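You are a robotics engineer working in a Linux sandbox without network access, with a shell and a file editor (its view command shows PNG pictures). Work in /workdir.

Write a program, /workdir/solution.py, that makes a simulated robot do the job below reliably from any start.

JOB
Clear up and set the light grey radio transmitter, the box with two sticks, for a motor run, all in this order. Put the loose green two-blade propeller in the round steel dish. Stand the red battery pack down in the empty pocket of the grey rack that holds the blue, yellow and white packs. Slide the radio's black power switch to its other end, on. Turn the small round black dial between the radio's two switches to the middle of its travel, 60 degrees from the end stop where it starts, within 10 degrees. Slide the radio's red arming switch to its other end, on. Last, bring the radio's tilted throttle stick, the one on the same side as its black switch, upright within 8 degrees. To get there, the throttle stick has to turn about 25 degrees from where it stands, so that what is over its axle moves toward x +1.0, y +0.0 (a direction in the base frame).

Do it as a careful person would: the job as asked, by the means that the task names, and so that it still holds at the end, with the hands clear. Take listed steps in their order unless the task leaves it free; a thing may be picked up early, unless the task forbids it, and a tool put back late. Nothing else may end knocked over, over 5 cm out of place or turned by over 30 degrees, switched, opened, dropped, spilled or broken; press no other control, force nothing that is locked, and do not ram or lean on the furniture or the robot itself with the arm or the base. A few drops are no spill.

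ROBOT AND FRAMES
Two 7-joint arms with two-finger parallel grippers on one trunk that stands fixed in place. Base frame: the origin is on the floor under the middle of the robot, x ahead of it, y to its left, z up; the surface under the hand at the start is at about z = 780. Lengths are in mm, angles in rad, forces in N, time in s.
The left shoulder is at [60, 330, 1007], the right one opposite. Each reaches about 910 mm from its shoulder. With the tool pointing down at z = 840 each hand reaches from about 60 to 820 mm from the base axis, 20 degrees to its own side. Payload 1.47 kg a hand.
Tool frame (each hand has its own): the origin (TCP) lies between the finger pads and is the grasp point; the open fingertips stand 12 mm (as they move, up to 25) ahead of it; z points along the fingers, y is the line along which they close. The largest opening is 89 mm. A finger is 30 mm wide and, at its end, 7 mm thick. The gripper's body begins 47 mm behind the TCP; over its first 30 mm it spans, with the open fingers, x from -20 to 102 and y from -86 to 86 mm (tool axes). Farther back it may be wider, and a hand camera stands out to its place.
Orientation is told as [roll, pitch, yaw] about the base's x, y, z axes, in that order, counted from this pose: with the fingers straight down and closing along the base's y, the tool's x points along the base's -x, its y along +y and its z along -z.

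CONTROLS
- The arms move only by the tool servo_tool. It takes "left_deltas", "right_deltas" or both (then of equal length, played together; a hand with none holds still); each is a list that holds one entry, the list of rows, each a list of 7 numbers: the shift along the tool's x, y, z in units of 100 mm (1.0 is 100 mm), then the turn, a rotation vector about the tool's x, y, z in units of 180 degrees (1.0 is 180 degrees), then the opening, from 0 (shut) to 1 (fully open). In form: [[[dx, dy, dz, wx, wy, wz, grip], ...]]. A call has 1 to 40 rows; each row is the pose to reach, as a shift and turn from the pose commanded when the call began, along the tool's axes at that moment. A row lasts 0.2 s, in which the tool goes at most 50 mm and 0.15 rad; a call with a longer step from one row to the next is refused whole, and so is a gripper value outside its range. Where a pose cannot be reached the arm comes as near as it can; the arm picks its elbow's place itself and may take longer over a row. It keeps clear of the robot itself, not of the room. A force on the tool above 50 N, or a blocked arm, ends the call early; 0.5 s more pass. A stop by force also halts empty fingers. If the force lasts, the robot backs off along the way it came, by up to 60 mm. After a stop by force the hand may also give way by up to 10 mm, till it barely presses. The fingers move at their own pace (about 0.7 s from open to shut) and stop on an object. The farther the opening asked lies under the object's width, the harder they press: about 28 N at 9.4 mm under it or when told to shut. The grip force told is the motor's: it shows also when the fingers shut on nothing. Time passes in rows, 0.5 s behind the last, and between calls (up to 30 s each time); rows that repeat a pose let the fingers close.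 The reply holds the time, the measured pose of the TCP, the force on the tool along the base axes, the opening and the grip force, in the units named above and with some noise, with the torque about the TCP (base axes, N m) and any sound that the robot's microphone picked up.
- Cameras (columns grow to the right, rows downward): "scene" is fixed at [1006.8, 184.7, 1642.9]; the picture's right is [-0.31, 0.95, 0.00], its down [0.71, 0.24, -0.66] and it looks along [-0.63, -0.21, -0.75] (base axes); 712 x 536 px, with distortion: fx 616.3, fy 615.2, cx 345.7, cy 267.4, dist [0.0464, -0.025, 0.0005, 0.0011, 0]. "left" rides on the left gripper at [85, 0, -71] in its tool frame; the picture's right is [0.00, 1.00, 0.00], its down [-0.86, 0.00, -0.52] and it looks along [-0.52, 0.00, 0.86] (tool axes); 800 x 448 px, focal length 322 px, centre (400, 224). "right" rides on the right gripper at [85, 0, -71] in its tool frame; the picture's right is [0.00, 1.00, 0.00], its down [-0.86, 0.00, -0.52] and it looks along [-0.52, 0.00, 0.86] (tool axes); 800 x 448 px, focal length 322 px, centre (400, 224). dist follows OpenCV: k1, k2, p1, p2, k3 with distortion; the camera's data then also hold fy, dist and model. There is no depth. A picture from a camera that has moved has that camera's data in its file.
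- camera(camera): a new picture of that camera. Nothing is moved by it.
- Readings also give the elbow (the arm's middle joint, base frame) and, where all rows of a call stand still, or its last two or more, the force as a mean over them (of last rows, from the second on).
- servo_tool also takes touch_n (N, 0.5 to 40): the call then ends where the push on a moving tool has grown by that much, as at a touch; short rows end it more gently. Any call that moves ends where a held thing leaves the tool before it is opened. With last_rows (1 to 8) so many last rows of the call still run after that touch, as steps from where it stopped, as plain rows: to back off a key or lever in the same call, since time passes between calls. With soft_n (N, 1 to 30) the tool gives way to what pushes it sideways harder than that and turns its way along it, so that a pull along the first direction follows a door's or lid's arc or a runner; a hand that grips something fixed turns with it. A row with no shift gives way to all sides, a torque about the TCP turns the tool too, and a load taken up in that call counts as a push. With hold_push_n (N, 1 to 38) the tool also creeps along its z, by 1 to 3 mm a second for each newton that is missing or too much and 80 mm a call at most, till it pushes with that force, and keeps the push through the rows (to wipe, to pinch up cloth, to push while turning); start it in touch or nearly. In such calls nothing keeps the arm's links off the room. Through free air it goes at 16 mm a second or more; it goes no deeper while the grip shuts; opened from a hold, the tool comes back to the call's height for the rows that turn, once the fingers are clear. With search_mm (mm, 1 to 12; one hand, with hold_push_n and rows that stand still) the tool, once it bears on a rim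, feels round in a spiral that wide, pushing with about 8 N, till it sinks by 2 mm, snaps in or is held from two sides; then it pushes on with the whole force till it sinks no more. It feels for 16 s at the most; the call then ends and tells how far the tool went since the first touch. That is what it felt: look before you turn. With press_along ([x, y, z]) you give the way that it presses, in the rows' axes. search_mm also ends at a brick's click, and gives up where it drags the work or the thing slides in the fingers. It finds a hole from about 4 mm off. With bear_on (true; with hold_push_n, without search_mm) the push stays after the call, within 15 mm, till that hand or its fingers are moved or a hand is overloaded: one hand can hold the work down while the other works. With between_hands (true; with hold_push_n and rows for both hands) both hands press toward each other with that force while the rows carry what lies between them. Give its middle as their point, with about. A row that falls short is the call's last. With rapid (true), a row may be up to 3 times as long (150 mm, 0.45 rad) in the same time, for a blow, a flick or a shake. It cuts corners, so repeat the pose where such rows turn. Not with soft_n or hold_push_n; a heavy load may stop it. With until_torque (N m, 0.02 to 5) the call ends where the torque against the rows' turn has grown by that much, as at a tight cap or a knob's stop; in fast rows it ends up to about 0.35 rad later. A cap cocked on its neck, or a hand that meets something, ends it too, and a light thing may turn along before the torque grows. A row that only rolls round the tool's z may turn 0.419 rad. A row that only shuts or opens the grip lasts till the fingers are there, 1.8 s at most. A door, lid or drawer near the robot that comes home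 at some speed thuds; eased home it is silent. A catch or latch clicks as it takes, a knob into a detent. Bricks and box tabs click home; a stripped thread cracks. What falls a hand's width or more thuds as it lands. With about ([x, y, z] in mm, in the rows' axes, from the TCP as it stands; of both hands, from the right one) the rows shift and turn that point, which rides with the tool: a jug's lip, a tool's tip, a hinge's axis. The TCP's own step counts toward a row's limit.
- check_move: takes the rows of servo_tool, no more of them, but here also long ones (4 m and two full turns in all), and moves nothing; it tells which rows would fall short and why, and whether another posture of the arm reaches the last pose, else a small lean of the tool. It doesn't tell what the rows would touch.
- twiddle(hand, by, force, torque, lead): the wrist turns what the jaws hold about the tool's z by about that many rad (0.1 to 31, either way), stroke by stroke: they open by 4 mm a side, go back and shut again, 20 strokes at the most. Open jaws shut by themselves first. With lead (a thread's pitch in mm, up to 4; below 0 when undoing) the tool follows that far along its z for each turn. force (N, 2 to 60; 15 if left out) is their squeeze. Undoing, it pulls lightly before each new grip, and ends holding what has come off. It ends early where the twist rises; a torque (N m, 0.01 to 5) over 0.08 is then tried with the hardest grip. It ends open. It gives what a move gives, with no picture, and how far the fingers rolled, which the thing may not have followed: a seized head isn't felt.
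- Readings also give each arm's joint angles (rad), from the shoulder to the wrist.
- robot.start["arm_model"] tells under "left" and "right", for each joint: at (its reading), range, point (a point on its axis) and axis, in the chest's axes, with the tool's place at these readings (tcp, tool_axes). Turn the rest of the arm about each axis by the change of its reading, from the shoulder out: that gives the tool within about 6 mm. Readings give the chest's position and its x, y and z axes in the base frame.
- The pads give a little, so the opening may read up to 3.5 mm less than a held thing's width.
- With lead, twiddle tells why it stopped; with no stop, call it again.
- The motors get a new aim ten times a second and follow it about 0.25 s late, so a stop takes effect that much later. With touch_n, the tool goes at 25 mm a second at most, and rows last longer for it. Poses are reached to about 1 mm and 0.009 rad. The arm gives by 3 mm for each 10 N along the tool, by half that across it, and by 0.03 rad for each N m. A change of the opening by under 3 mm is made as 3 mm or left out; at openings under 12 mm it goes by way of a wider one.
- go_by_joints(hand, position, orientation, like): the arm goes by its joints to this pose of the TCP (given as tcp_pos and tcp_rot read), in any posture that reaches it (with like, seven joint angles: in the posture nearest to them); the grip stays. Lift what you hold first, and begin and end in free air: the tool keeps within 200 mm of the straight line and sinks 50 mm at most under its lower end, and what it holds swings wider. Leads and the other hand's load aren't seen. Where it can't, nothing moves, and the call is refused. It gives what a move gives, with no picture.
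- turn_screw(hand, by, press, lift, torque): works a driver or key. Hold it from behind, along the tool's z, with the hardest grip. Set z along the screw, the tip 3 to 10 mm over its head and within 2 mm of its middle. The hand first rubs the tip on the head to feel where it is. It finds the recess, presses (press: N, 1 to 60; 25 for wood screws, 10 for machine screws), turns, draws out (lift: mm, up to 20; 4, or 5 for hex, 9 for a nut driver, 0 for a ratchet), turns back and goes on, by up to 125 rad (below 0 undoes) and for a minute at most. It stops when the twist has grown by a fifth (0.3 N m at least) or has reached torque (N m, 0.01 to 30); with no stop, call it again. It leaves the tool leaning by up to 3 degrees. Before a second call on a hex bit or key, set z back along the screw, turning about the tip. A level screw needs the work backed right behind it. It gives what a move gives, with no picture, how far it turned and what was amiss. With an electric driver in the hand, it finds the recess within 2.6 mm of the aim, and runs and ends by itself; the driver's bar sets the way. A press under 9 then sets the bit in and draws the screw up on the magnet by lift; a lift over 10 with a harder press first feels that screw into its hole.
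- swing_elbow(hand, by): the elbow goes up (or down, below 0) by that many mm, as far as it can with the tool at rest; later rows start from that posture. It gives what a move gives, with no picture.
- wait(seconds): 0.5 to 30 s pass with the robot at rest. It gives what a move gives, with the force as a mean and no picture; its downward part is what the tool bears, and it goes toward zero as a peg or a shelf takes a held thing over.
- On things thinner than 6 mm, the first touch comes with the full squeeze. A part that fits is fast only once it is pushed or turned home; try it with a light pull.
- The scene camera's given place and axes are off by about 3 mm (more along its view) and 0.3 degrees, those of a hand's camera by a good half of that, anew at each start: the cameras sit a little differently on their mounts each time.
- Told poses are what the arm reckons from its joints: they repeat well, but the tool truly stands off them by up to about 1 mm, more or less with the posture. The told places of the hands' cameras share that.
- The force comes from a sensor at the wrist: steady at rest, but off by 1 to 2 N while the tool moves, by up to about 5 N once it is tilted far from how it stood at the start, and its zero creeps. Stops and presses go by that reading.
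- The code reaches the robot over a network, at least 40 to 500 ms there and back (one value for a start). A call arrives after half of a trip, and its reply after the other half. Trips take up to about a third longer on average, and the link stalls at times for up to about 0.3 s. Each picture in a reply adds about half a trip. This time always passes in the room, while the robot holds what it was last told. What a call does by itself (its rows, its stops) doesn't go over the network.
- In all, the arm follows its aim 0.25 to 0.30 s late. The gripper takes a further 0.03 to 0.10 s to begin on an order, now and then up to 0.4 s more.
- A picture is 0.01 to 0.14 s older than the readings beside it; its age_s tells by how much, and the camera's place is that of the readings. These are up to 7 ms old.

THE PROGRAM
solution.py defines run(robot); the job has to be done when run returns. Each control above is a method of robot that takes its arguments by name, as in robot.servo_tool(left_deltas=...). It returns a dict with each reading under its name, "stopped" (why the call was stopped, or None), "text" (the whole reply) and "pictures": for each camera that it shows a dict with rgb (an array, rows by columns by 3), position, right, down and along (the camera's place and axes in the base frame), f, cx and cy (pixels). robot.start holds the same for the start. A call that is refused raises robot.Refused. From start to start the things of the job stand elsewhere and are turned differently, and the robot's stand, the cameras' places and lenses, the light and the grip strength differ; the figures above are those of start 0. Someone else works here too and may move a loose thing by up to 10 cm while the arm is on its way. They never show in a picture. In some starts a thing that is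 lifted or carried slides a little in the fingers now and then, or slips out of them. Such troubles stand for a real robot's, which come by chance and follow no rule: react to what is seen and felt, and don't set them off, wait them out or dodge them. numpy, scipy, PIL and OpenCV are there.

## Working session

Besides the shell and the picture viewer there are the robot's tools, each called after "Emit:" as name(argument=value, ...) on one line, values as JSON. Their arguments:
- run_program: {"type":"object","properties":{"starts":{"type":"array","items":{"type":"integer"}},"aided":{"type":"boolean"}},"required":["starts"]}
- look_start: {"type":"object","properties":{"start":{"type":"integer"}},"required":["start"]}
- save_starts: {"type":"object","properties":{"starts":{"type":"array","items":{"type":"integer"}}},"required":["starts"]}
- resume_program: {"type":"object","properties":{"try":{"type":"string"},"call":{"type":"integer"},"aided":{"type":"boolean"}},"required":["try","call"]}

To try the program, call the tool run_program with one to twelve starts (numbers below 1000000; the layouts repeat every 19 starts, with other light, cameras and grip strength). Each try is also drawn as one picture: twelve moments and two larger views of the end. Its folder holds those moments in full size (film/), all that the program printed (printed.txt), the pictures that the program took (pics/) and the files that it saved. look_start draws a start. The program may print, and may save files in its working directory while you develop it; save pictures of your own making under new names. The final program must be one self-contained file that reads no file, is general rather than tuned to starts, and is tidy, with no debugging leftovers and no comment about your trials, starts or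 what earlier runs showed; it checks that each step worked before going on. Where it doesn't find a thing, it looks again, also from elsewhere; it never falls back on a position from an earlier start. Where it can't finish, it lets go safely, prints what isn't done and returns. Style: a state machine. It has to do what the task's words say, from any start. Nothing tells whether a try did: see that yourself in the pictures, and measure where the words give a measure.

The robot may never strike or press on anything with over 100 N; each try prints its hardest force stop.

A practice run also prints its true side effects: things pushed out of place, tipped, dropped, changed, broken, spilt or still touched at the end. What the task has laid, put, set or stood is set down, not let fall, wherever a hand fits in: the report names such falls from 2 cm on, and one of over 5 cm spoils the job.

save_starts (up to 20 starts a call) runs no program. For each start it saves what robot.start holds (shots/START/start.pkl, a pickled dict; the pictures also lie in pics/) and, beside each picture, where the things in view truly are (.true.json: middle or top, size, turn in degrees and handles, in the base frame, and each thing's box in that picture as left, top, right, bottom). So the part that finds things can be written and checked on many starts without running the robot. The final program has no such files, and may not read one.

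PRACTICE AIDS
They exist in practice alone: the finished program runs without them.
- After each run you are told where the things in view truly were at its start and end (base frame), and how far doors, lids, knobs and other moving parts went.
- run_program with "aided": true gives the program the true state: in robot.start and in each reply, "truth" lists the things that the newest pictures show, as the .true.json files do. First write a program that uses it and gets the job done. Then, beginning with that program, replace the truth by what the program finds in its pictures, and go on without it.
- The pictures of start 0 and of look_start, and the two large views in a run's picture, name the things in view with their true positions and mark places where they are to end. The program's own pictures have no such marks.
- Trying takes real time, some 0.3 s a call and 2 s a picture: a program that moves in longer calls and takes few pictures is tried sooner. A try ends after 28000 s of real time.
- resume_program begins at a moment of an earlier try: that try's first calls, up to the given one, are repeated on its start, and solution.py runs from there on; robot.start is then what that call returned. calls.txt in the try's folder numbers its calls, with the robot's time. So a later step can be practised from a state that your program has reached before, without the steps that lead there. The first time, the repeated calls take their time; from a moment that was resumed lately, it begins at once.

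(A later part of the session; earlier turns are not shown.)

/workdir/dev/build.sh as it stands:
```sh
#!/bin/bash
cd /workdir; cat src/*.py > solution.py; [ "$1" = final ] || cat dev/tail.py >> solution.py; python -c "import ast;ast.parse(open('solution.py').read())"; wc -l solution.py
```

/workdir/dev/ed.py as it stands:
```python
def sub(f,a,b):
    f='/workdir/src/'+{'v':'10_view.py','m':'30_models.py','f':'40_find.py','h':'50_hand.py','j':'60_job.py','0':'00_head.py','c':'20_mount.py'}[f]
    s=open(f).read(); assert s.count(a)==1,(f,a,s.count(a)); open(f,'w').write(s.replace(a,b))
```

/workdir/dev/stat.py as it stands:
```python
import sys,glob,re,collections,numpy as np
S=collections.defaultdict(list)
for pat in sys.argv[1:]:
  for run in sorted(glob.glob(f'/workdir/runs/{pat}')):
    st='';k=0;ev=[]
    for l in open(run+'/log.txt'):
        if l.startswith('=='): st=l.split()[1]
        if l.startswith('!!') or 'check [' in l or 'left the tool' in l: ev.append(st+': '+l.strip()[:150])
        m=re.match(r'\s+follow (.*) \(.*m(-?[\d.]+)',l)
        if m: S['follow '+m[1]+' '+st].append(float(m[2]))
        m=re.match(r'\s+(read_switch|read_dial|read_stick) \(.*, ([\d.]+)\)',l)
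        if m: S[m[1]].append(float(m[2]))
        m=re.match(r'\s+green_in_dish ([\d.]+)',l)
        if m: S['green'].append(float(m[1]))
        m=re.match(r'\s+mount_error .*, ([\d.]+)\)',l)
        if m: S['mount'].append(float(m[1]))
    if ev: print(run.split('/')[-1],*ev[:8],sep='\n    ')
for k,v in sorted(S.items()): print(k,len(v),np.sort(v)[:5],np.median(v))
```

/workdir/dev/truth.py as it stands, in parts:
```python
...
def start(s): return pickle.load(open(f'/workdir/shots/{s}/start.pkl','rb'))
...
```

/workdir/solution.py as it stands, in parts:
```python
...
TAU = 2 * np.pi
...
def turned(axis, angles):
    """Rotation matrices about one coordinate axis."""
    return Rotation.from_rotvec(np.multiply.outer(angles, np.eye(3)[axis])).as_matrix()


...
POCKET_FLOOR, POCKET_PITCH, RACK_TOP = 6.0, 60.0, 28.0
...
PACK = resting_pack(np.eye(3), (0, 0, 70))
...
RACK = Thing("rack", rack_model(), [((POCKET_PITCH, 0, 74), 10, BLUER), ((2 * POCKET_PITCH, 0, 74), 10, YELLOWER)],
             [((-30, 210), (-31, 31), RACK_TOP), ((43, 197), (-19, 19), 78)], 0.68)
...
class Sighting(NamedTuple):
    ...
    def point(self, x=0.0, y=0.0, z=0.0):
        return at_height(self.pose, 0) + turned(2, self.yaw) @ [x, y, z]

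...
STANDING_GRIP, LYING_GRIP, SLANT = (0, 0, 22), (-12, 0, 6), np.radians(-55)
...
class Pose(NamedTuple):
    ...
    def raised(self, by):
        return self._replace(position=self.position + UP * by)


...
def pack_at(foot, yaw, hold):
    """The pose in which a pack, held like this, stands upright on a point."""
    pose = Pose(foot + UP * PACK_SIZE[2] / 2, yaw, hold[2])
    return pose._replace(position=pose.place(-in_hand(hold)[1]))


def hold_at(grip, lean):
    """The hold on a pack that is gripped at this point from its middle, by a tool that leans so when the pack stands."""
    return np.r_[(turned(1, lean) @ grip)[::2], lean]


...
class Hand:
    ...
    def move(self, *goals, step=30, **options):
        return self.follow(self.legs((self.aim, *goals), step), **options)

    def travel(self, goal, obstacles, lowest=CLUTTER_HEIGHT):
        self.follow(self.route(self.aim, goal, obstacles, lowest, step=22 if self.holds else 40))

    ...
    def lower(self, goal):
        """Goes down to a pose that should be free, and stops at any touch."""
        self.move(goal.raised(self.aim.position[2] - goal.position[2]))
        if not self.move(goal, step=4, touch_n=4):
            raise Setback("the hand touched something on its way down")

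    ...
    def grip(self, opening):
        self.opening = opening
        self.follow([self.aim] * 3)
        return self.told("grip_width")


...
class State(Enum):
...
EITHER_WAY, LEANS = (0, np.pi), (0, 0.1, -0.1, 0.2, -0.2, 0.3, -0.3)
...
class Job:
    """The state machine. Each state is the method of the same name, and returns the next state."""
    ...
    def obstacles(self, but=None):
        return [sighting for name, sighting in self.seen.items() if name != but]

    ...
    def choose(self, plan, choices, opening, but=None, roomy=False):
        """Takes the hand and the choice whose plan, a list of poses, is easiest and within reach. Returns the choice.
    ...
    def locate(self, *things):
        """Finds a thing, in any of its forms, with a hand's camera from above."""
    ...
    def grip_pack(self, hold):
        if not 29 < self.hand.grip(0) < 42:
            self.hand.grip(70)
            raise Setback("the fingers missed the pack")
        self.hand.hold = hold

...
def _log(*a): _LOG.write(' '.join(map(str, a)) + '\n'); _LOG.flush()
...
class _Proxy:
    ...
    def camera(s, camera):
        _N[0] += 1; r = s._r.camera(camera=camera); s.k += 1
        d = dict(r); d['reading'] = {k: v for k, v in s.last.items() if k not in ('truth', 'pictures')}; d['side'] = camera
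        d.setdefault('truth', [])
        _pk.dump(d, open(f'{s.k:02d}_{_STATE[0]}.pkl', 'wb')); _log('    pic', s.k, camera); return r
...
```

Emit:
run_program(starts=[27,28,29,30,32,36])

```text
start 27: the program ran to its end; ended at 200 s after 110 calls; force stops 0; side effects: none; picture: runs/011_start27/film.png
truly, at the start (base frame, mm): two-blade test propeller middle [367.0, -312.0, 786.0], turned 162.0 degrees; dish top [592.0, -446.0, 794.0], turned -86.0 degrees; flight pack middle [480.0, 340.0, 816.0], turned 51.0 degrees; first rack pocket top [471.0, 231.0, 786.0], turned -7.0 degrees; radio power switch middle [640.0, 20.0, 828.0], slid to 0.0 (shut 0.0, open 12.0); model dial middle [630.0, -40.0, 830.0], turned to -60.0 degrees (shut -60.0, open 60.0); arming switch middle [640.0, -88.0, 828.0], slid to 0.0 (shut 0.0, open 12.0); throttle stick middle [571.0, 12.0, 846.0], turned to -25.0 degrees (shut -25.0, open 25.0); flight pack middle [530.0, 224.0, 822.0], turned -7.0 degrees; roll stick middle [584.0, -92.0, 849.0], turned to 0.0 degrees (shut -25.0, open 25.0); flight pack middle [590.0, 216.0, 822.0], turned -7.0 degrees; battery rack middle [560.0, 220.0, 794.0], turned -7.0 degrees; pitch gimbal middle [584.0, -92.0, 818.0], turned to -0.0 degrees (shut -25.0, open 25.0); yaw gimbal middle [584.0, 12.0, 818.0], turned to 0.0 degrees (shut -25.0, open 25.0); alcohol spray bottle trigger middle [310.0, -519.0, 960.0], turned to -0.0 degrees (shut 0.0, open 20.0); flight pack middle [649.0, 209.0, 822.0], turned -7.0 degrees
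truly, at the end (base frame, mm): two-blade test propeller middle [590.0, -443.0, 800.0], turned 131.0 degrees; dish top [592.0, -446.0, 794.0], turned -86.0 degrees; flight pack middle [471.0, 230.0, 822.0], turned 173.0 degrees; first rack pocket top [471.0, 231.0, 786.0], turned -7.0 degrees; radio power switch middle [640.0, 8.0, 828.0], slid to 12.0 (shut 0.0, open 12.0); model dial middle [630.0, -40.0, 830.0], turned to -0.3 degrees (shut -60.0, open 60.0); arming switch middle [640.0, -100.0, 828.0], slid to 12.0 (shut 0.0, open 12.0); throttle stick middle [584.0, 13.0, 849.0], turned to -0.5 degrees (shut -25.0, open 25.0); alcohol spray bottle trigger middle [310.0, -519.0, 960.0], turned to -0.0 degrees (shut 0.0, open 20.0); alcohol spray bottle middle [310.0, -550.0, 892.0], turned -90.0 degrees; flight pack middle [530.0, 224.0, 822.0], turned -7.0 degrees; sponge middle [435.0, -540.0, 796.0]; flight pack middle [590.0, 216.0, 822.0], turned -7.0 degrees; battery rack middle [560.0, 220.0, 794.0], turned -7.0 degrees; cell checker middle [600.0, -300.0, 794.0], turned -90.0 degrees; steel parts dish middle [592.0, -446.0, 801.0], turned -86.0 degrees
truly, parts that move: radio power switch slides from 0 (shut) to 12 (open) mm: 0 at the start, 0 to 12 on the way, 12 at the end; model dial turns from -60 (shut) to 60 (open) degrees: -60 at the start, -60 to -0.3 on the way, -0.3 at the end; arming switch slides from 0 (shut) to 12 (open) mm: 0 at the start, 0 to 12 on the way, 12 at the end; throttle stick turns from -25 (shut) to 25 (open) degrees: -25 at the start, -25 to -0.5 on the way, -0.5 at the end; roll stick turns from -25 (shut) to 25 (open) degrees: 0 at the start, -0.1 to 0 on the way, -0.1 at the end; pitch gimbal turns from -25 (shut) to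 25 (open) degrees: -0 at the start, -0 to -0 on the way, 0 at the end; yaw gimbal turns from -25 (shut) to 25 (open) degrees: 0 at the start, -0.4 to 0 on the way, -0.4 at the end; alcohol spray bottle trigger turns from 0 (shut) to 20 (open) degrees: -0 at the start, -0 to -0 on the way, -0 at the end
All steps are done.

start 28: the program ran to its end; ended at 214 s after 119 calls; force stops 0; side effects: none; picture: runs/011_start28/film.png
truly, at the start (base frame, mm): two-blade test propeller middle [382.0, -352.0, 786.0], turned 82.0 degrees; dish top [585.0, -500.0, 794.0], turned -90.0 degrees; flight pack middle [292.0, 166.0, 816.0], turned 15.0 degrees; first rack pocket top [655.0, 445.0, 786.0], turned -65.0 degrees; radio power switch middle [640.0, 20.0, 828.0], slid to 0.0 (shut 0.0, open 12.0); model dial middle [630.0, -40.0, 830.0], turned to -60.0 degrees (shut -60.0, open 60.0); arming switch middle [640.0, -88.0, 828.0], slid to 0.0 (shut 0.0, open 12.0); throttle stick middle [571.0, 12.0, 846.0], turned to -25.0 degrees (shut -25.0, open 25.0); roll stick middle [584.0, -92.0, 849.0], turned to 0.0 degrees (shut -25.0, open 25.0); yaw gimbal middle [584.0, 12.0, 818.0], turned to 0.0 degrees (shut -25.0, open 25.0); pitch gimbal middle [584.0, -92.0, 818.0], turned to -0.0 degrees (shut -25.0, open 25.0); alcohol spray bottle trigger middle [310.0, -519.0, 960.0], turned to -0.0 degrees (shut 0.0, open 20.0); radio transmitter middle [633.0, -40.0, 804.0], turned -90.0 degrees; cell checker middle [600.0, -300.0, 794.0], turned -90.0 degrees; radio battery middle [676.0, -85.0, 803.0], turned -90.0 degrees
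truly, at the end (base frame, mm): two-blade test propeller middle [584.0, -502.0, 800.0], turned 81.0 degrees; dish top [585.0, -500.0, 794.0], turned -90.0 degrees; flight pack middle [655.0, 443.0, 822.0], turned 115.0 degrees; first rack pocket top [655.0, 445.0, 786.0], turned -65.0 degrees; radio power switch middle [640.0, 8.0, 828.0], slid to 12.0 (shut 0.0, open 12.0); model dial middle [630.0, -40.0, 830.0], turned to -0.2 degrees (shut -60.0, open 60.0); arming switch middle [640.0, -100.0, 828.0], slid to 12.0 (shut 0.0, open 12.0); throttle stick middle [584.0, 12.0, 849.0], turned to -0.1 degrees (shut -25.0, open 25.0); alcohol spray bottle trigger middle [310.0, -519.0, 960.0], turned to -0.0 degrees (shut 0.0, open 20.0); alcohol spray bottle middle [310.0, -550.0, 892.0], turned -90.0 degrees; sponge middle [435.0, -540.0, 796.0]; cell checker middle [600.0, -300.0, 794.0], turned -90.0 degrees; roll stick middle [584.0, -92.0, 849.0], turned to -0.0 degrees (shut -25.0, open 25.0); steel parts dish middle [585.0, -500.0, 801.0], turned -90.0 degrees; pitch gimbal middle [584.0, -92.0, 818.0], turned to 0.0 degrees (shut -25.0, open 25.0)
truly, parts that move: radio power switch slides from 0 (shut) to 12 (open) mm: 0 at the start, 0 to 12 on the way, 12 at the end; model dial turns from -60 (shut) to 60 (open) degrees: -60 at the start, -60 to -0.2 on the way, -0.2 at the end; arming switch slides from 0 (shut) to 12 (open) mm: 0 at the start, 0 to 12 on the way, 12 at the end; throttle stick turns from -25 (shut) to 25 (open) degrees: -25 at the start, -25 to -0.1 on the way, -0.1 at the end; roll stick turns from -25 (shut) to 25 (open) degrees: 0 at the start, 0 to 0 on the way, -0 at the end; yaw gimbal turns from -25 (shut) to 25 (open) degrees: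 0 at the start, -0.3 to 0 on the way, -0.3 at the end; pitch gimbal turns from -25 (shut) to 25 (open) degrees: -0 at the start, -0 to -0 on the way, 0 at the end; alcohol spray bottle trigger turns from 0 (shut) to 20 (open) degrees: -0 at the start, -0 to -0 on the way, -0 at the end
All steps are done.

start 29: the program ran to its end; ended at 204 s after 110 calls; force stops 0; side effects: none; picture: runs/011_start29/film.png
truly, at the start (base frame, mm): two-blade test propeller middle [374.0, -96.0, 786.0], turned -32.0 degrees; dish top [535.0, -550.0, 794.0], turned -90.0 degrees; flight pack middle [395.0, 67.0, 816.0], turned 30.0 degrees; first rack pocket top [506.0, 280.0, 786.0], turned -78.0 degrees; radio power switch middle [590.0, -30.0, 828.0], slid to 0.0 (shut 0.0, open 12.0); model dial middle [580.0, -90.0, 830.0], turned to -60.0 degrees (shut -60.0, open 60.0); arming switch middle [590.0, -138.0, 828.0], slid to 0.0 (shut 0.0, open 12.0); throttle stick middle [521.0, -38.0, 846.0], turned to -25.0 degrees (shut -25.0, open 25.0); roll stick middle [534.0, -142.0, 849.0], turned to 0.0 degrees (shut -25.0, open 25.0); pitch gimbal middle [534.0, -142.0, 818.0], turned to -0.0 degrees (shut -25.0, open 25.0); flight pack middle [544.0, 104.0, 822.0], turned -78.0 degrees; flight pack middle [531.0, 163.0, 822.0], turned -78.0 degrees; radio transmitter middle [583.0, -90.0, 804.0], turned -90.0 degrees; flight pack middle [519.0, 221.0, 822.0], turned -78.0 degrees; cell checker middle [550.0, -350.0, 794.0], turned -90.0 degrees; yaw gimbal middle [534.0, -38.0, 818.0], turned to 0.0 degrees (shut -25.0, open 25.0)
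truly, at the end (base frame, mm): two-blade test propeller middle [536.0, -550.0, 800.0], turned -93.0 degrees; dish top [535.0, -550.0, 794.0], turned -90.0 degrees; flight pack middle [508.0, 280.0, 822.0], turned 102.0 degrees; first rack pocket top [506.0, 280.0, 786.0], turned -78.0 degrees; radio power switch middle [589.0, -42.0, 828.0], slid to 12.0 (shut 0.0, open 12.0); model dial middle [579.0, -90.0, 830.0], turned to 0.2 degrees (shut -60.0, open 60.0); arming switch middle [589.0, -150.0, 828.0], slid to 12.0 (shut 0.0, open 12.0); throttle stick middle [534.0, -38.0, 849.0], turned to 1.1 degrees (shut -25.0, open 25.0); alcohol spray bottle trigger middle [260.0, -569.0, 960.0], turned to -0.0 degrees (shut 0.0, open 20.0); flight pack middle [519.0, 221.0, 822.0], turned -78.0 degrees; alcohol spray bottle middle [260.0, -600.0, 892.0], turned -90.0 degrees; roll stick middle [533.0, -142.0, 849.0], turned to 0.0 degrees (shut -25.0, open 25.0); cell checker middle [550.0, -350.0, 794.0], turned -90.0 degrees; flight pack middle [531.0, 163.0, 822.0], turned -78.0 degrees; battery rack middle [525.0, 192.0, 794.0], turned -78.0 degrees; pitch gimbal middle [533.0, -142.0, 818.0], turned to -0.0 degrees (shut -25.0, open 25.0)
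truly, parts that move: radio power switch slides from 0 (shut) to 12 (open) mm: 0 at the start, 0 to 12 on the way, 12 at the end; model dial turns from -60 (shut) to 60 (open) degrees: -60 at the start, -60 to 0.2 on the way, 0.2 at the end; arming switch slides from 0 (shut) to 12 (open) mm: 0 at the start, 0 to 12 on the way, 12 at the end; throttle stick turns from -25 (shut) to 25 (open) degrees: -25 at the start, -25 to 1.1 on the way, 1.1 at the end; roll stick turns from -25 (shut) to 25 (open) degrees: 0 at the start, 0 to 0 on the way, 0 at the end; pitch gimbal turns from -25 (shut) to 25 (open) degrees: -0 at the start, -0 to -0 on the way, -0 at the end; yaw gimbal turns from -25 (shut) to 25 (open) degrees: 0 at the start, 0 to 0.1 on the way, 0.1 at the end; alcohol spray bottle trigger turns from 0 (shut) to 20 (open) degrees: -0 at the start, -0 to -0 on the way, -0 at the end
All steps are done.

start 30: the program ran to its end; ended at 182 s after 110 calls; force stops 0; side effects: none; picture: runs/011_start30/film.png
truly, at the start (base frame, mm): two-blade test propeller middle [395.0, -326.0, 786.0], turned -58.0 degrees; dish top [578.0, -529.0, 794.0], turned -92.0 degrees; flight pack middle [280.0, 121.0, 816.0], turned 155.0 degrees; first rack pocket top [584.0, 156.0, 786.0], turned 86.0 degrees; radio power switch middle [640.0, 20.0, 828.0], slid to 0.0 (shut 0.0, open 12.0); model dial middle [630.0, -40.0, 830.0], turned to -60.0 degrees (shut -60.0, open 60.0); arming switch middle [640.0, -88.0, 828.0], slid to 0.0 (shut 0.0, open 12.0); throttle stick middle [571.0, 12.0, 846.0], turned to -25.0 degrees (shut -25.0, open 25.0); yaw gimbal middle [584.0, 12.0, 818.0], turned to 0.0 degrees (shut -25.0, open 25.0);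 flight pack middle [588.0, 216.0, 822.0], turned 86.0 degrees; roll stick middle [584.0, -92.0, 849.0], turned to 0.0 degrees (shut -25.0, open 25.0); flight pack middle [592.0, 276.0, 822.0], turned 86.0 degrees; radio transmitter middle [633.0, -40.0, 804.0], turned -90.0 degrees; battery rack middle [590.0, 246.0, 794.0], turned 86.0 degrees; pitch gimbal middle [584.0, -92.0, 818.0], turned to -0.0 degrees (shut -25.0, open 25.0); alcohol spray bottle trigger middle [310.0, -519.0, 960.0], turned to -0.0 degrees (shut 0.0, open 20.0)
truly, at the end (base frame, mm): two-blade test propeller middle [578.0, -532.0, 800.0], turned -89.0 degrees; dish top [578.0, -529.0, 794.0], turned -92.0 degrees; flight pack middle [584.0, 157.0, 822.0], turned -94.0 degrees; first rack pocket top [584.0, 156.0, 786.0], turned 86.0 degrees; radio power switch middle [640.0, 8.0, 828.0], slid to 12.0 (shut 0.0, open 12.0); model dial middle [630.0, -40.0, 830.0], turned to 0.0 degrees (shut -60.0, open 60.0); arming switch middle [640.0, -100.0, 828.0], slid to 12.0 (shut 0.0, open 12.0); throttle stick middle [584.0, 12.0, 849.0], turned to -0.3 degrees (shut -25.0, open 25.0); alcohol spray bottle trigger middle [310.0, -519.0, 960.0], turned to -0.0 degrees (shut 0.0, open 20.0); alcohol spray bottle middle [310.0, -550.0, 892.0], turned -90.0 degrees; flight pack middle [596.0, 336.0, 822.0], turned 86.0 degrees; flight pack middle [592.0, 276.0, 822.0], turned 86.0 degrees; sponge middle [435.0, -540.0, 796.0]; flight pack middle [588.0, 216.0, 822.0], turned 86.0 degrees; battery rack middle [590.0, 246.0, 794.0], turned 86.0 degrees; cell checker middle [600.0, -300.0, 794.0], turned -90.0 degrees
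truly, parts that move: radio power switch slides from 0 (shut) to 12 (open) mm: 0 at the start, 0 to 12 on the way, 12 at the end; model dial turns from -60 (shut) to 60 (open) degrees: -60 at the start, -60 to 0 on the way, 0 at the end; arming switch slides from 0 (shut) to 12 (open) mm: 0 at the start, 0 to 12 on the way, 12 at the end; throttle stick turns from -25 (shut) to 25 (open) degrees: -25 at the start, -25 to -0.3 on the way, -0.3 at the end; yaw gimbal turns from -25 (shut) to 25 (open) degrees: 0 at the start, 0 to 0.1 on the way, 0.1 at the end; roll stick turns from -25 (shut) to 25 (open) degrees: 0 at the start, 0 to 0.1 on the way, 0.1 at the end; pitch gimbal turns from -25 (shut) to 25 (open) degrees: -0 at the start, -0 to -0 on the way, 0 at the end; alcohol spray bottle trigger turns from 0 (shut) to 20 (open) degrees: -0 at the start, -0 to -0 on the way, -0 at the end
All steps are done.

start 32: the program ran to its end; ended at 173 s after 110 calls; force stops 0; side effects: none; picture: runs/011_start32/film.png
truly, at the start (base frame, mm): two-blade test propeller middle [314.0, -353.0, 786.0], turned -65.0 degrees; dish top [585.0, -500.0, 794.0], turned -90.0 degrees; flight pack middle [371.0, 333.0, 816.0], turned 68.0 degrees; first rack pocket top [603.0, 206.0, 786.0], turned 86.0 degrees; radio power switch middle [640.0, 20.0, 828.0], slid to 0.0 (shut 0.0, open 12.0); model dial middle [630.0, -40.0, 830.0], turned to -60.0 degrees (shut -60.0, open 60.0); arming switch middle [640.0, -88.0, 828.0], slid to 0.0 (shut 0.0, open 12.0); throttle stick middle [571.0, 12.0, 846.0], turned to -25.0 degrees (shut -25.0, open 25.0); roll stick middle [584.0, -92.0, 849.0], turned to 0.0 degrees (shut -25.0, open 25.0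); alcohol spray bottle trigger middle [310.0, -519.0, 960.0], turned to -0.0 degrees (shut 0.0, open 20.0); pitch gimbal middle [584.0, -92.0, 818.0], turned to -0.0 degrees (shut -25.0, open 25.0); yaw gimbal middle [584.0, 12.0, 818.0], turned to 0.0 degrees (shut -25.0, open 25.0); flight pack middle [607.0, 266.0, 822.0], turned 86.0 degrees; radio transmitter middle [633.0, -40.0, 804.0], turned -90.0 degrees
truly, at the end (base frame, mm): two-blade test propeller middle [586.0, -501.0, 800.0], turned -66.0 degrees; dish top [585.0, -500.0, 794.0], turned -90.0 degrees; flight pack middle [604.0, 206.0, 822.0], turned 87.0 degrees; radio power switch middle [640.0, 8.0, 828.0], slid to 12.0 (shut 0.0, open 12.0); model dial middle [630.0, -40.0, 830.0], turned to 0.2 degrees (shut -60.0, open 60.0); arming switch middle [640.0, -100.0, 828.0], slid to 12.0 (shut 0.0, open 12.0); throttle stick middle [586.0, 12.0, 849.0], turned to 3.1 degrees (shut -25.0, open 25.0); alcohol spray bottle trigger middle [310.0, -519.0, 960.0], turned to -0.0 degrees (shut 0.0, open 20.0); alcohol spray bottle middle [310.0, -550.0, 892.0], turned -90.0 degrees; sponge middle [435.0, -540.0, 796.0]; flight pack middle [611.0, 326.0, 822.0], turned 86.0 degrees; flight pack middle [607.0, 266.0, 822.0], turned 86.0 degrees; flight pack middle [615.0, 386.0, 822.0], turned 86.0 degrees; cell checker middle [600.0, -300.0, 794.0], turned -90.0 degrees; battery rack middle [609.0, 296.0, 794.0], turned 86.0 degrees; roll stick middle [584.0, -92.0, 849.0], turned to -0.0 degrees (shut -25.0, open 25.0)
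truly, parts that move: radio power switch slides from 0 (shut) to 12 (open) mm: 0 at the start, 0 to 12 on the way, 12 at the end; model dial turns from -60 (shut) to 60 (open) degrees: -60 at the start, -60 to 0.2 on the way, 0.2 at the end; arming switch slides from 0 (shut) to 12 (open) mm: 0 at the start, 0 to 12 on the way, 12 at the end; throttle stick turns from -25 (shut) to 25 (open) degrees: -25 at the start, -25 to 3.1 on the way, 3.1 at the end; roll stick turns from -25 (shut) to 25 (open) degrees: 0 at the start, -0.1 to 0 on the way, -0 at the end; alcohol spray bottle trigger turns from 0 (shut) to 20 (open) degrees: -0 at the start, -0 to -0 on the way, -0 at the end; pitch gimbal turns from -25 (shut) to 25 (open) degrees: -0 at the start, -0 to -0 on the way, -0 at the end; yaw gimbal turns from -25 (shut) to 25 (open) degrees: 0 at the start, -0.1 to 0.4 on the way, 0.4 at the end
All steps are done.

start 36: the program ran to its end; ended at 198 s after 120 calls; force stops 0; side effects: none; picture: runs/011_start36/film.png
truly, at the start (base frame, mm): two-blade test propeller middle [367.0, -367.0, 786.0], turned -44.0 degrees; dish top [535.0, -500.0, 794.0], turned -90.0 degrees; flight pack middle [393.0, 464.0, 816.0], turned 167.0 degrees; first rack pocket top [432.0, 288.0, 786.0], turned -15.0 degrees; radio power switch middle [590.0, 20.0, 828.0], slid to 0.0 (shut 0.0, open 12.0); model dial middle [580.0, -40.0, 830.0], turned to -60.0 degrees (shut -60.0, open 60.0); arming switch middle [590.0, -88.0, 828.0], slid to 0.0 (shut 0.0, open 12.0); throttle stick middle [521.0, 12.0, 846.0], turned to -25.0 degrees (shut -25.0, open 25.0); roll stick middle [534.0, -92.0, 849.0], turned to 0.0 degrees (shut -25.0, open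 25.0); pitch gimbal middle [534.0, -92.0, 818.0], turned to -0.0 degrees (shut -25.0, open 25.0); alcohol spray bottle trigger middle [260.0, -519.0, 960.0], turned to -0.0 degrees (shut 0.0, open 20.0); flight pack middle [490.0, 273.0, 822.0], turned -15.0 degrees; flight pack middle [548.0, 257.0, 822.0], turned -15.0 degrees; radio transmitter middle [583.0, -40.0, 804.0], turned -90.0 degrees; yaw gimbal middle [534.0, 12.0, 818.0], turned to 0.0 degrees (shut -25.0, open 25.0); cell checker middle [550.0, -300.0, 794.0], turned -90.0 degrees
truly, at the end (base frame, mm): two-blade test propeller middle [536.0, -501.0, 800.0], turned -73.0 degrees; dish top [535.0, -500.0, 794.0], turned -90.0 degrees; flight pack middle [433.0, 286.0, 822.0], turned 166.0 degrees; first rack pocket top [432.0, 288.0, 786.0], turned -15.0 degrees; radio power switch middle [592.0, 8.0, 828.0], slid to 12.0 (shut 0.0, open 12.0); model dial middle [581.0, -40.0, 830.0], turned to -0.1 degrees (shut -60.0, open 60.0); arming switch middle [591.0, -100.0, 828.0], slid to 12.0 (shut 0.0, open 12.0); throttle stick middle [535.0, 12.0, 849.0], turned to -1.4 degrees (shut -25.0, open 25.0); alcohol spray bottle trigger middle [260.0, -519.0, 960.0], turned to -0.0 degrees (shut 0.0, open 20.0); flight pack middle [490.0, 273.0, 822.0], turned -15.0 degrees; alcohol spray bottle middle [260.0, -550.0, 892.0], turned -90.0 degrees; flight pack middle [548.0, 257.0, 822.0], turned -15.0 degrees; battery rack middle [519.0, 265.0, 794.0], turned -15.0 degrees; sponge middle [385.0, -540.0, 796.0]; cell checker middle [550.0, -300.0, 794.0], turned -90.0 degrees; flight pack middle [606.0, 242.0, 822.0], turned -15.0 degrees
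truly, parts that move: radio power switch slides from 0 (shut) to 12 (open) mm: 0 at the start, 0 to 12 on the way, 12 at the end; model dial turns from -60 (shut) to 60 (open) degrees: -60 at the start, -60 to -0.1 on the way, -0.1 at the end; arming switch slides from 0 (shut) to 12 (open) mm: 0 at the start, 0 to 12 on the way, 12 at the end; throttle stick turns from -25 (shut) to 25 (open) degrees: -25 at the start, -25 to -1.4 on the way, -1.4 at the end; roll stick turns from -25 (shut) to 25 (open) degrees: 0 at the start, 0 to 0 on the way, -0 at the end; pitch gimbal turns from -25 (shut) to 25 (open) degrees: -0 at the start, -0 to 0.1 on the way, 0 at the end; alcohol spray bottle trigger turns from 0 (shut) to 20 (open) degrees: -0 at the start, -0 to -0 on the way, -0 at the end; yaw gimbal turns from -25 (shut) to 25 (open) degrees: 0 at the start, 0 to 0.3 on the way, 0.3 at the end
TAKE_PROPELLER: the green propeller has moved
All steps are done.
```

```bash
cd /workdir && python dev/stat.py '011*'; sed -n '/== RAISE/,$p' runs/011_start32/log.txt | cut -c1-130; grep "follow radio\|mount_err" runs/011_start32/log.txt | head -6; sed -n '/== TAKE_PROP/,/== LAY/p' runs/011_start36/log.txt | cut -c1-130;  sed -n '/== TAKE_PROP/,/== LAY/p' runs/011_start28/log.txt | cut -c1-130
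```

```text
011_start36
    TAKE_PROPELLER: !!  Setback the green propeller has moved
follow green propeller TAKE_PROPELLER 14 [0.18 0.65 0.67 0.73 0.76] 0.77
follow rack CHECK_RACK 6 [0.72 0.73 0.73 0.74 0.74] 0.735
follow rack SEAT_PACK 6 [0.76 0.77 0.78 0.79 0.79] 0.785
follow radio CHECK_RADIO 30 [0.78 0.78 0.78 0.78 0.78] 0.79
follow radio RAISE_THROTTLE 12 [0.75 0.75 0.75 0.76 0.76] 0.765
follow radio SWITCH_ARMING 12 [0.68 0.7  0.72 0.72 0.72] 0.735
follow radio SWITCH_POWER 12 [0.67 0.67 0.69 0.7  0.7 ] 0.705
follow radio TURN_DIAL 12 [0.67 0.68 0.69 0.7  0.71] 0.725
follow red pack CHECK_RACK 6 [0.83 0.83 0.85 0.86 0.87] 0.855
follow red pack TAKE_PACK 12 [0.68 0.69 0.81 0.87 0.87] 0.875
follow steel dish LAY_PROPELLER 6 [0.52 0.61 0.61 0.62 0.64] 0.615
green 6 [356.25 475.   487.5  500.   706.25] 493.75
mount 12 [0.9  0.9  0.92 0.93 0.94] 0.95
read_dial 30 [0.84 0.84 0.84 0.84 0.85] 0.905
read_stick 30 [0.74 0.78 0.79 0.79 0.79] 0.81
read_switch 60 [0.88 0.88 0.89 0.89 0.89] 0.92
== RAISE_THROTTLE t 152.2
   r 8 [535.5  13.3 908. ] y0 l0 top 970 err [-0.6  0.1 -0.1] F [ 0.   0.2 -0.3] w 0.0 c 100 
    pic 28 right
      follow radio (630.5,-39.4,-0.3) m0.75
   r 1 [536.4  13.1 908. ] y-0 l0 top 908 err [ 0.1 -0.4  0. ] F [-0.1  0.  -0.1] w 0.0 c 102 
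   r 9 [536.4  13.1 873. ] y-0 l0 top 904 err [-0.5  0.4  0. ] F [ 0.1  0.2 -0.1] w 0.0 c 103 
    pic 29 right
      follow radio (630.6,-39.9,-0.5) m0.78
   r 20 [555.5  13.  873. ] y-0 l0 top 873 err [ 0.   0.1 -0.3] F [ 0.  -0.1 -0.2] w 0.0 c 105 
== CHECK_RADIO t 165.0
   r 3 [555.5  13.  910. ] y-0 l0 top 910 err [ 0.6 -0.5  0.3] F [ 0.2 -0.2 -0.2] w 0.0 c 107 
   r 5 [625.7 -29.9 970. ] y-1 l0 top 970 err [-0.4  0.1 -0.4] F [ 0.2  0.2 -0.6] w 88.8 c 108 
    pic 30 right
      follow radio (630.2,-39.0,-0.1) m0.78
      read_switch (47.5, 0.91)
      read_dial (0.02, 0.92)
      read_switch (-59.0, 0.93)
      read_stick (0.03, 0.74)
   r 14 [ 329.9 -329.9 1100. ] y-34 l0 top 1100 err [0.5 0.2 0. ] F [ 0.3  0.2 -0.1] w 88.8 c 110 
      mount_error ([ 0.32  0.97 -4.34], 0.94)
      mount_error ([-0.71  1.71 -5.09], 0.99)
      follow radio (630.0,-38.8,0.2) m0.79
      follow radio (630.1,-39.1,0.3) m0.74
      follow radio (629.9,-39.8,-0.1) m0.70
      follow radio (630.1,-39.2,0.1) m0.78
== TAKE_PROPELLER t 20.1
    pic 5 scene
      search green propeller (340.2,-547.8,280.5) m0.37
      search green propeller (545.8,277.8,71.5) m0.29
      search green propeller (365.6,-366.4,133.8) m0.73
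   r 8 [ 353.1 -344.7 1010. ] y-60 l0 top 1010 err [-0.6  0.3 -0.4] F [ 0.2 -0.1  0.5] w 88.7 c 13 
    pic 6 right
      search green propeller (365.5,-365.8,313.6) m0.79
   r 5 [ 365.5 -365.8  887. ] y-46 l0 top 1010 err [-0.3 -0.4 -0.1] F [-0.4 -0.3  0.2] w 39.4 c 16 
    pic 7 right
      follow green propeller (366.3,-366.5,313.8) m0.79
   r 1 [ 366.3 -366.5  887. ] y-46 l0 top 887 err [ 0.3  0.4 -0.1] F [-0.1 -0.3  0.2] w 39.4 c 18 
   r 21 [ 366.3 -366.5  807. ] y-46 l0 top 883 err [-0.5 -0.2  0. ] F [ 0.4 -0.4  0.5] w 39.4 c 19 
    pic 8 right
      follow green propeller (354.3,-355.5,312.4) m0.18
      search green propeller (316.0,-316.1,137.3) m0.77
!!  Setback the green propeller has moved
   r 7 [ 366.3 -366.5  897. ] y-46 l0 top 897 err [0.3 0.5 0.4] F [ 0.2 -0.4  0. ] w 39.4 c 21 
== TAKE_PROPELLER t 36.6
   r 6 [ 294.3 -303.6 1010. ] y-30 l0 top 1010 err [0.4 0.4 0.5] F [ 0.  -0.2  0.1] w 39.4 c 23 
    pic 9 right
      search green propeller (314.8,-316.0,137.8) m0.72
   r 5 [ 314.8 -316.   887. ] y-42 l0 top 1010 err [ 0.5  0.  -0.7] F [ 0.3 -0.4  0.5] w 39.4 c 26 
    pic 10 right
      follow green propeller (315.3,-316.1,137.4) m0.77
   r 1 [ 315.3 -316.1  887. ] y-43 l0 top 887 err [ 0.1  0.2 -0.6] F [ 0.6 -0.2  0.3] w 39.4 c 28 
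   r 21 [ 315.3 -316.1  807. ] y-43 l0 top 883 err [-0.2 -0.2  0. ] F [ 0.3 -0.4  0.3] w 39.4 c 29 
    pic 11 right
      follow green propeller (315.0,-315.6,137.6) m0.77
   r 3 [ 315.3 -316.1  807. ] y-43 l0 top 807 err [-0.1 -0.2  0. ] F [ 0.2 -0.2  0.3] w 11.6 c 31 
== LAY_PROPELLER t 49.5
== TAKE_PROPELLER t 21.2
    pic 5 scene
      search green propeller (378.4,-348.4,259.1) m0.67
      search green propeller (788.7,419.8,23.3) m0.31
      search green propeller (381.6,-350.9,80.2) m0.81
   r 9 [ 360.  -338.4 1010. ] y-30 l0 top 1010 err [ 0.2 -0.7  0. ] F [ 0.2 -0.3  0.1] w 88.8 c 13 
    pic 6 right
      search green propeller (381.4,-351.2,80.1) m0.83
   r 12 [ 381.4 -351.2  887. ] y-100 l0 top 1010 err [-0.9 -0.1  0. ] F [-0.1  0.   0.2] w 39.6 c 16 
    pic 7 right
      follow green propeller (382.1,-350.2,79.5) m0.78
   r 1 [ 382.1 -350.2  887. ] y-100 l0 top 887 err [-0.1  0.4  0.3] F [-0.2 -0.4 -0.1] w 39.6 c 18 
   r 21 [ 382.1 -350.2  807. ] y-100 l0 top 883 err [0.  0.5 0.4] F [ 0.1 -0.2  0.1] w 39.6 c 19 
    pic 8 right
      follow green propeller (382.1,-350.0,79.8) m0.65
   r 3 [ 382.1 -350.2  807. ] y-100 l0 top 807 err [0.  0.6 0.5] F [ 0.3 -0.2  0.2] w 11.6 c 21 
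== LAY_PROPELLER t 39.1
```

```bash
cd /workdir && cat > dev/rim.py <<'EOF'


# ======== practice only: let the pack go near the rack's rim, several times
import json as _json
_seat = Job.seat_pack
_D = dict(n=0)
def _seat_drop(self):
    h = self.hand
    if h.holds:
        _D['n'] += 1
        if _D['n'] > 6: return State.DONE
        self.visits.clear(); self.setbacks = 0
        rng = np.random.default_rng(int(abs(self.robot.start['left_tcp_pos'][0] * 10)) + _D['n'])
        self.seen.pop(PACK.name, None)
        rack = self.seen.get(RACK.name) or self.locate(RACK)
        a = rng.uniform(1.3, TAU - 1.3); r = rng.uniform(12, 45)
        plan = lambda turn: [pack_at(rack.point(r * np.cos(a), r * np.sin(a), 50), rack.yaw + turn + 0.004 * r, h.hold)]
        c = self.choose(plan, zip(EITHER_WAY), 38)
        h.travel(plan(*c)[0], self.obstacles(), lowest=50); h.grip(60); h.move(h.aim.raised(60)); h.grip(0)
        t = [t for t in self.robot._r.camera(camera=h.side).get('truth', []) if t['name'] == 'flight pack']
        t = [(np.round((np.array(x['centre']) - rack.point()) @ turned(2, rack.yaw)).tolist(), x.get('tilt')) for x in t]
        _log('DROPPED', _D['n'], 'at', round(r * np.cos(a)), round(r * np.sin(a)), [x for x in t if abs(x[0][1]) > 4 or x[0][0] < 50 or x[1] > 5])
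    return _seat(self)
Job.seat_pack = _seat_drop
_chk = Job.check_rack
def _check(self):
    s = _chk(self)
    if s is State.CHECK_RADIO:
        _log('SEATED'); h = self.hand; rack = self.seen[RACK.name] = self.seen[RACK.name]._replace(thing=RACK)
        hold = hold_at(STANDING_GRIP, 0); plan = lambda turn: [pack_at(rack.point(z=POCKET_FLOOR), rack.yaw + turn, hold)]
        p, = plan(*self.choose(plan, zip(EITHER_WAY), 60)); h.opening = 60; h.travel(p.raised(60), self.obstacles()); h.lower(p); self.grip_pack(hold)
        return State.SEAT_PACK
    return s
Job.check_rack = _check
Job.take_propeller = lambda self: State.TAKE_PACK
EOF
python - <<'EOF'
import sys; sys.path.insert(0,'dev')
from ed import sub
sub('j','opening=70, hover=80','opening=PACK_OPENING, hover=80')
sub('j','self.hand.grip(70)','self.hand.grip(PACK_OPENING)')
sub('j','[(0, SLANT)], 66,','[(0, SLANT)], PACK_OPENING,')
sub('j','opening=66, hover=80','opening=PACK_OPENING, hover=80')
sub('j','ALL_ROUND), 66, but','ALL_ROUND), PACK_OPENING, but')
sub('j','hand.grip(66)','hand.grip(PACK_OPENING)')
sub('j','hand.grip(60)','hand.grip(PACK_OPENING)')
sub('h','FULL_OPENING = 89.0\n','FULL_OPENING, PACK_OPENING = 89.0, 62.0\n')
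EOF
dev/build.sh && cat dev/rim.py >> solution.py
```

```text
1278 solution.py
```

Emit:
run_program(starts=[0,3,8], aided=true)

```text
start 0: the program ran to its end; ended at 694 s after 498 calls; force stops 0; side effects: none; picture: runs/012_start0/film.png
truly, at the start (base frame, mm): two-blade test propeller middle [280.0, -336.0, 786.0], turned -67.0 degrees; dish top [535.0, -450.0, 794.0], turned -90.0 degrees; flight pack middle [445.0, 331.0, 816.0], turned 179.0 degrees; first rack pocket top [522.0, 340.0, 786.0], turned 29.0 degrees; radio power switch middle [590.0, 70.0, 828.0], slid to 0.0 (shut 0.0, open 12.0); model dial middle [580.0, 10.0, 830.0], turned to -60.0 degrees (shut -60.0, open 60.0); arming switch middle [590.0, -38.0, 828.0], slid to 0.0 (shut 0.0, open 12.0); throttle stick middle [521.0, 62.0, 846.0], turned to -25.0 degrees (shut -25.0, open 25.0); yaw gimbal middle [534.0, 62.0, 818.0], turned to 0.0 degrees (shut -25.0, open 25.0); roll stick middle [534.0, -42.0, 849.0], turned to 0.0 degrees (shut -25.0, open 25.0); pitch gimbal middle [534.0, -42.0, 818.0], turned to -0.0 degrees (shut -25.0, open 25.0); flight pack middle [575.0, 369.0, 822.0], turned 29.0 degrees; radio transmitter middle [583.0, 10.0, 804.0], turned -90.0 degrees; alcohol spray bottle trigger middle [260.0, -469.0, 960.0], turned to -0.0 degrees (shut 0.0, open 20.0); cell checker middle [550.0, -250.0, 794.0], turned -90.0 degrees
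truly, at the end (base frame, mm): two-blade test propeller middle [280.0, -336.0, 786.0], turned -67.0 degrees; dish top [535.0, -450.0, 794.0], turned -90.0 degrees; flight pack middle [360.0, 389.0, 816.0], turned -150.0 degrees; first rack pocket top [522.0, 340.0, 786.0], turned 29.0 degrees; radio power switch middle [590.0, 70.0, 828.0], slid to 0.0 (shut 0.0, open 12.0); model dial middle [580.0, 10.0, 830.0], turned to -60.0 degrees (shut -60.0, open 60.0); arming switch middle [590.0, -38.0, 828.0], slid to 0.0 (shut 0.0, open 12.0); throttle stick middle [521.0, 62.0, 846.0], turned to -25.0 degrees (shut -25.0, open 25.0); alcohol spray bottle trigger middle [260.0, -469.0, 960.0], turned to -0.0 degrees (shut 0.0, open 20.0); alcohol spray bottle middle [260.0, -500.0, 892.0], turned -90.0 degrees; sponge middle [385.0, -490.0, 796.0]; flight pack middle [577.0, 370.0, 822.0], turned 29.0 degrees; steel parts dish middle [535.0, -450.0, 801.0], turned -90.0 degrees; cell checker middle [550.0, -250.0, 794.0], turned -90.0 degrees; flight pack middle [627.0, 399.0, 822.0], turned 29.0 degrees; battery rack middle [601.0, 384.0, 794.0], turned 29.0 degrees
truly, parts that move: radio power switch slides from 0 (shut) to 12 (open) mm: 0 at the start, 0 to 0 on the way, 0 at the end; model dial turns from -60 (shut) to 60 (open) degrees: -60 at the start, -60 to -60 on the way, -60 at the end; arming switch slides from 0 (shut) to 12 (open) mm: 0 at the start, 0 to 0 on the way, 0 at the end; throttle stick turns from -25 (shut) to 25 (open) degrees: -25 at the start, -25 to -25 on the way, -25 at the end; yaw gimbal turns from -25 (shut) to 25 (open) degrees: 0 at the start, 0 to 0 on the way, 0 at the end; roll stick turns from -25 (shut) to 25 (open) degrees: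 0 at the start, 0 to 0 on the way, 0 at the end; pitch gimbal turns from -25 (shut) to 25 (open) degrees: -0 at the start, -0 to -0 on the way, -0 at the end; alcohol spray bottle trigger turns from 0 (shut) to 20 (open) degrees: -0 at the start, -0 to -0 on the way, -0 at the end
TAKE_PACK: the red pack has moved
TAKE_PACK: the red pack has moved
TAKE_PACK: the red pack has moved
TAKE_PACK: the red pack isn't where it was
TAKE_PACK: the hand touched something on its way down
TAKE_PACK: the red pack has moved
TAKE_PACK: the red pack keeps moving
TAKE_PACK: the hand touched something on its way down
TAKE_PACK: the red pack keeps moving
TAKE_PACK: the red pack has moved
TAKE_PACK: the red pack keeps moving
TAKE_PACK: the red pack has moved
TAKE_PACK: the red pack has moved
TAKE_PACK: the red pack has moved
TAKE_PACK: the red pack keeps moving
TAKE_PACK: the red pack has moved
TAKE_PACK: the red pack has moved
TAKE_PACK: the red pack has moved
TAKE_PACK: the red pack has moved
TAKE_PACK: the red pack has moved
TAKE_PACK: the red pack has moved
TAKE_PACK: the red pack has moved
All steps are done.

start 3: the program ran to its end; ended at 186 s after 116 calls; force stops 0; side effects: none; picture: runs/012_start3/film.png
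truly, at the start (base frame, mm): two-blade test propeller middle [477.0, -219.0, 786.0], turned 49.0 degrees; dish top [635.0, -450.0, 794.0], turned -90.0 degrees; flight pack middle [529.0, 269.0, 816.0], turned 81.0 degrees; first rack pocket top [514.0, 509.0, 786.0], turned -40.0 degrees; radio power switch middle [690.0, 70.0, 828.0], slid to 0.0 (shut 0.0, open 12.0); model dial middle [680.0, 10.0, 830.0], turned to -60.0 degrees (shut -60.0, open 60.0); arming switch middle [690.0, -38.0, 828.0], slid to 0.0 (shut 0.0, open 12.0); throttle stick middle [621.0, 62.0, 846.0], turned to -25.0 degrees (shut -25.0, open 25.0); yaw gimbal middle [634.0, 62.0, 818.0], turned to 0.0 degrees (shut -25.0, open 25.0); roll stick middle [634.0, -42.0, 849.0], turned to 0.0 degrees (shut -25.0, open 25.0); alcohol spray bottle trigger middle [360.0, -469.0, 960.0], turned to -0.0 degrees (shut 0.0, open 20.0); pitch gimbal middle [634.0, -42.0, 818.0], turned to -0.0 degrees (shut -25.0, open 25.0); flight pack middle [606.0, 432.0, 822.0], turned -40.0 degrees; flight pack middle [652.0, 393.0, 822.0], turned -40.0 degrees; radio transmitter middle [683.0, 10.0, 804.0], turned -90.0 degrees; flight pack middle [560.0, 470.0, 822.0], turned -40.0 degrees
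truly, at the end (base frame, mm): two-blade test propeller middle [477.0, -219.0, 786.0], turned 49.0 degrees; dish top [635.0, -450.0, 794.0], turned -90.0 degrees; flight pack middle [508.0, 499.0, 825.0], turned 140.0 degrees; first rack pocket top [514.0, 509.0, 786.0], turned -40.0 degrees; radio power switch middle [690.0, 70.0, 828.0], slid to 0.0 (shut 0.0, open 12.0); model dial middle [680.0, 10.0, 830.0], turned to -60.0 degrees (shut -60.0, open 60.0); arming switch middle [690.0, -38.0, 828.0], slid to 0.0 (shut 0.0, open 12.0); throttle stick middle [621.0, 62.0, 846.0], turned to -25.0 degrees (shut -25.0, open 25.0); alcohol spray bottle trigger middle [360.0, -469.0, 960.0], turned to -0.0 degrees (shut 0.0, open 20.0); alcohol spray bottle middle [360.0, -500.0, 892.0], turned -90.0 degrees; sponge middle [485.0, -490.0, 796.0]; flight pack middle [560.0, 470.0, 822.0], turned -40.0 degrees; flight pack middle [606.0, 432.0, 822.0], turned -40.0 degrees; battery rack middle [583.0, 451.0, 794.0], turned -40.0 degrees; flight pack middle [652.0, 393.0, 822.0], turned -40.0 degrees; steel parts dish middle [635.0, -450.0, 801.0], turned -90.0 degrees
truly, parts that move: radio power switch slides from 0 (shut) to 12 (open) mm: 0 at the start, 0 to 0 on the way, 0 at the end; model dial turns from -60 (shut) to 60 (open) degrees: -60 at the start, -60 to -60 on the way, -60 at the end; arming switch slides from 0 (shut) to 12 (open) mm: 0 at the start, 0 to 0 on the way, 0 at the end; throttle stick turns from -25 (shut) to 25 (open) degrees: -25 at the start, -25 to -25 on the way, -25 at the end; yaw gimbal turns from -25 (shut) to 25 (open) degrees: 0 at the start, 0 to 0 on the way, 0 at the end; roll stick turns from -25 (shut) to 25 (open) degrees: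 0 at the start, 0 to 0 on the way, 0 at the end; alcohol spray bottle trigger turns from 0 (shut) to 20 (open) degrees: -0 at the start, -0 to -0 on the way, -0 at the end; pitch gimbal turns from -25 (shut) to 25 (open) degrees: -0 at the start, -0 to -0 on the way, -0 at the end
TAKE_LYING_PACK: the red pack isn't where it was
TAKE_LYING_PACK: the red pack isn't where it was
TAKE_LYING_PACK: the red pack isn't where it was
TAKE_LYING_PACK: the red pack isn't where it was
TAKE_LYING_PACK: the red pack isn't where it was
TAKE_LYING_PACK: the red pack isn't where it was
TAKE_LYING_PACK: the red pack isn't where it was
TAKE_LYING_PACK: the red pack isn't where it was
Stopped at TAKE_LYING_PACK: the red pack isn't where it was. Not done: put the propeller in the dish; stand the red pack in the rack; slide the power switch on; turn the dial to the middle; slide the arming switch on; bring the throttle stick upright.

start 8: the program ran to its end; ended at 315 s after 235 calls; force stops 0; side effects: none; picture: runs/012_start8/film.png
truly, at the start (base frame, mm): two-blade test propeller middle [367.0, -312.0, 786.0], turned 162.0 degrees; dish top [592.0, -446.0, 794.0], turned -86.0 degrees; flight pack middle [480.0, 340.0, 816.0], turned 51.0 degrees; first rack pocket top [471.0, 231.0, 786.0], turned -7.0 degrees; radio power switch middle [640.0, 20.0, 828.0], slid to 0.0 (shut 0.0, open 12.0); model dial middle [630.0, -40.0, 830.0], turned to -60.0 degrees (shut -60.0, open 60.0); arming switch middle [640.0, -88.0, 828.0], slid to 0.0 (shut 0.0, open 12.0); throttle stick middle [571.0, 12.0, 846.0], turned to -25.0 degrees (shut -25.0, open 25.0); roll stick middle [584.0, -92.0, 849.0], turned to 0.0 degrees (shut -25.0, open 25.0); alcohol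 spray bottle trigger middle [310.0, -519.0, 960.0], turned to -0.0 degrees (shut 0.0, open 20.0); pitch gimbal middle [584.0, -92.0, 818.0], turned to -0.0 degrees (shut -25.0, open 25.0); flight pack middle [530.0, 224.0, 822.0], turned -7.0 degrees; cell checker middle [600.0, -300.0, 794.0], turned -90.0 degrees; flight pack middle [590.0, 216.0, 822.0], turned -7.0 degrees; radio transmitter middle [633.0, -40.0, 804.0], turned -90.0 degrees; battery rack middle [560.0, 220.0, 794.0], turned -7.0 degrees
truly, at the end (base frame, mm): two-blade test propeller middle [367.0, -312.0, 786.0], turned 162.0 degrees; dish top [592.0, -446.0, 794.0], turned -86.0 degrees; flight pack middle [465.0, 245.0, 844.0], turned 176.0 degrees; first rack pocket top [471.0, 231.0, 786.0], turned -7.0 degrees; radio power switch middle [640.0, 20.0, 828.0], slid to 0.0 (shut 0.0, open 12.0); model dial middle [630.0, -40.0, 830.0], turned to -60.0 degrees (shut -60.0, open 60.0); arming switch middle [640.0, -88.0, 828.0], slid to 0.0 (shut 0.0, open 12.0); throttle stick middle [571.0, 12.0, 846.0], turned to -25.0 degrees (shut -25.0, open 25.0); alcohol spray bottle trigger middle [310.0, -519.0, 960.0], turned to -0.0 degrees (shut 0.0, open 20.0); alcohol spray bottle middle [310.0, -550.0, 892.0], turned -90.0 degrees; flight pack middle [530.0, 224.0, 822.0], turned -7.0 degrees; sponge middle [435.0, -540.0, 796.0]; flight pack middle [590.0, 216.0, 822.0], turned -7.0 degrees; battery rack middle [560.0, 220.0, 794.0], turned -7.0 degrees; cell checker middle [600.0, -300.0, 794.0], turned -90.0 degrees; steel parts dish middle [592.0, -446.0, 801.0], turned -86.0 degrees
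truly, parts that move: radio power switch slides from 0 (shut) to 12 (open) mm: 0 at the start, 0 to 0 on the way, 0 at the end; model dial turns from -60 (shut) to 60 (open) degrees: -60 at the start, -60 to -60 on the way, -60 at the end; arming switch slides from 0 (shut) to 12 (open) mm: 0 at the start, 0 to 0 on the way, 0 at the end; throttle stick turns from -25 (shut) to 25 (open) degrees: -25 at the start, -25 to -25 on the way, -25 at the end; roll stick turns from -25 (shut) to 25 (open) degrees: 0 at the start, 0 to 0 on the way, 0 at the end; alcohol spray bottle trigger turns from 0 (shut) to 20 (open) degrees: -0 at the start, -0 to -0 on the way, -0 at the end; pitch gimbal turns from -25 (shut) to 25 (open) degrees: -0 at the start, -0 to -0 on the way, -0 at the end; yaw gimbal turns from -25 (shut) to 25 (open) degrees: 0 at the start, 0 to 0 on the way, 0 at the end
TAKE_PACK: the red pack has moved
TAKE_PACK: the red pack has moved
TAKE_PACK: the red pack has moved
TAKE_PACK: the red pack keeps moving
TAKE_PACK: the red pack has moved
TAKE_PACK: the red pack keeps moving
TAKE_PACK: the red pack has moved
TAKE_PACK: the red pack has moved
TAKE_PACK: the red pack keeps moving
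TAKE_PACK: the red pack has moved
TAKE_PACK: the red pack has moved
TAKE_PACK: the red pack has moved
TAKE_PACK: the red pack has moved
TAKE_PACK: the red pack isn't where it was
Stopped at TAKE_PACK: the red pack isn't where it was. Not done: put the propeller in the dish; stand the red pack in the rack; slide the power switch on; turn the dial to the middle; slide the arming switch on; bring the throttle stick upright.
```

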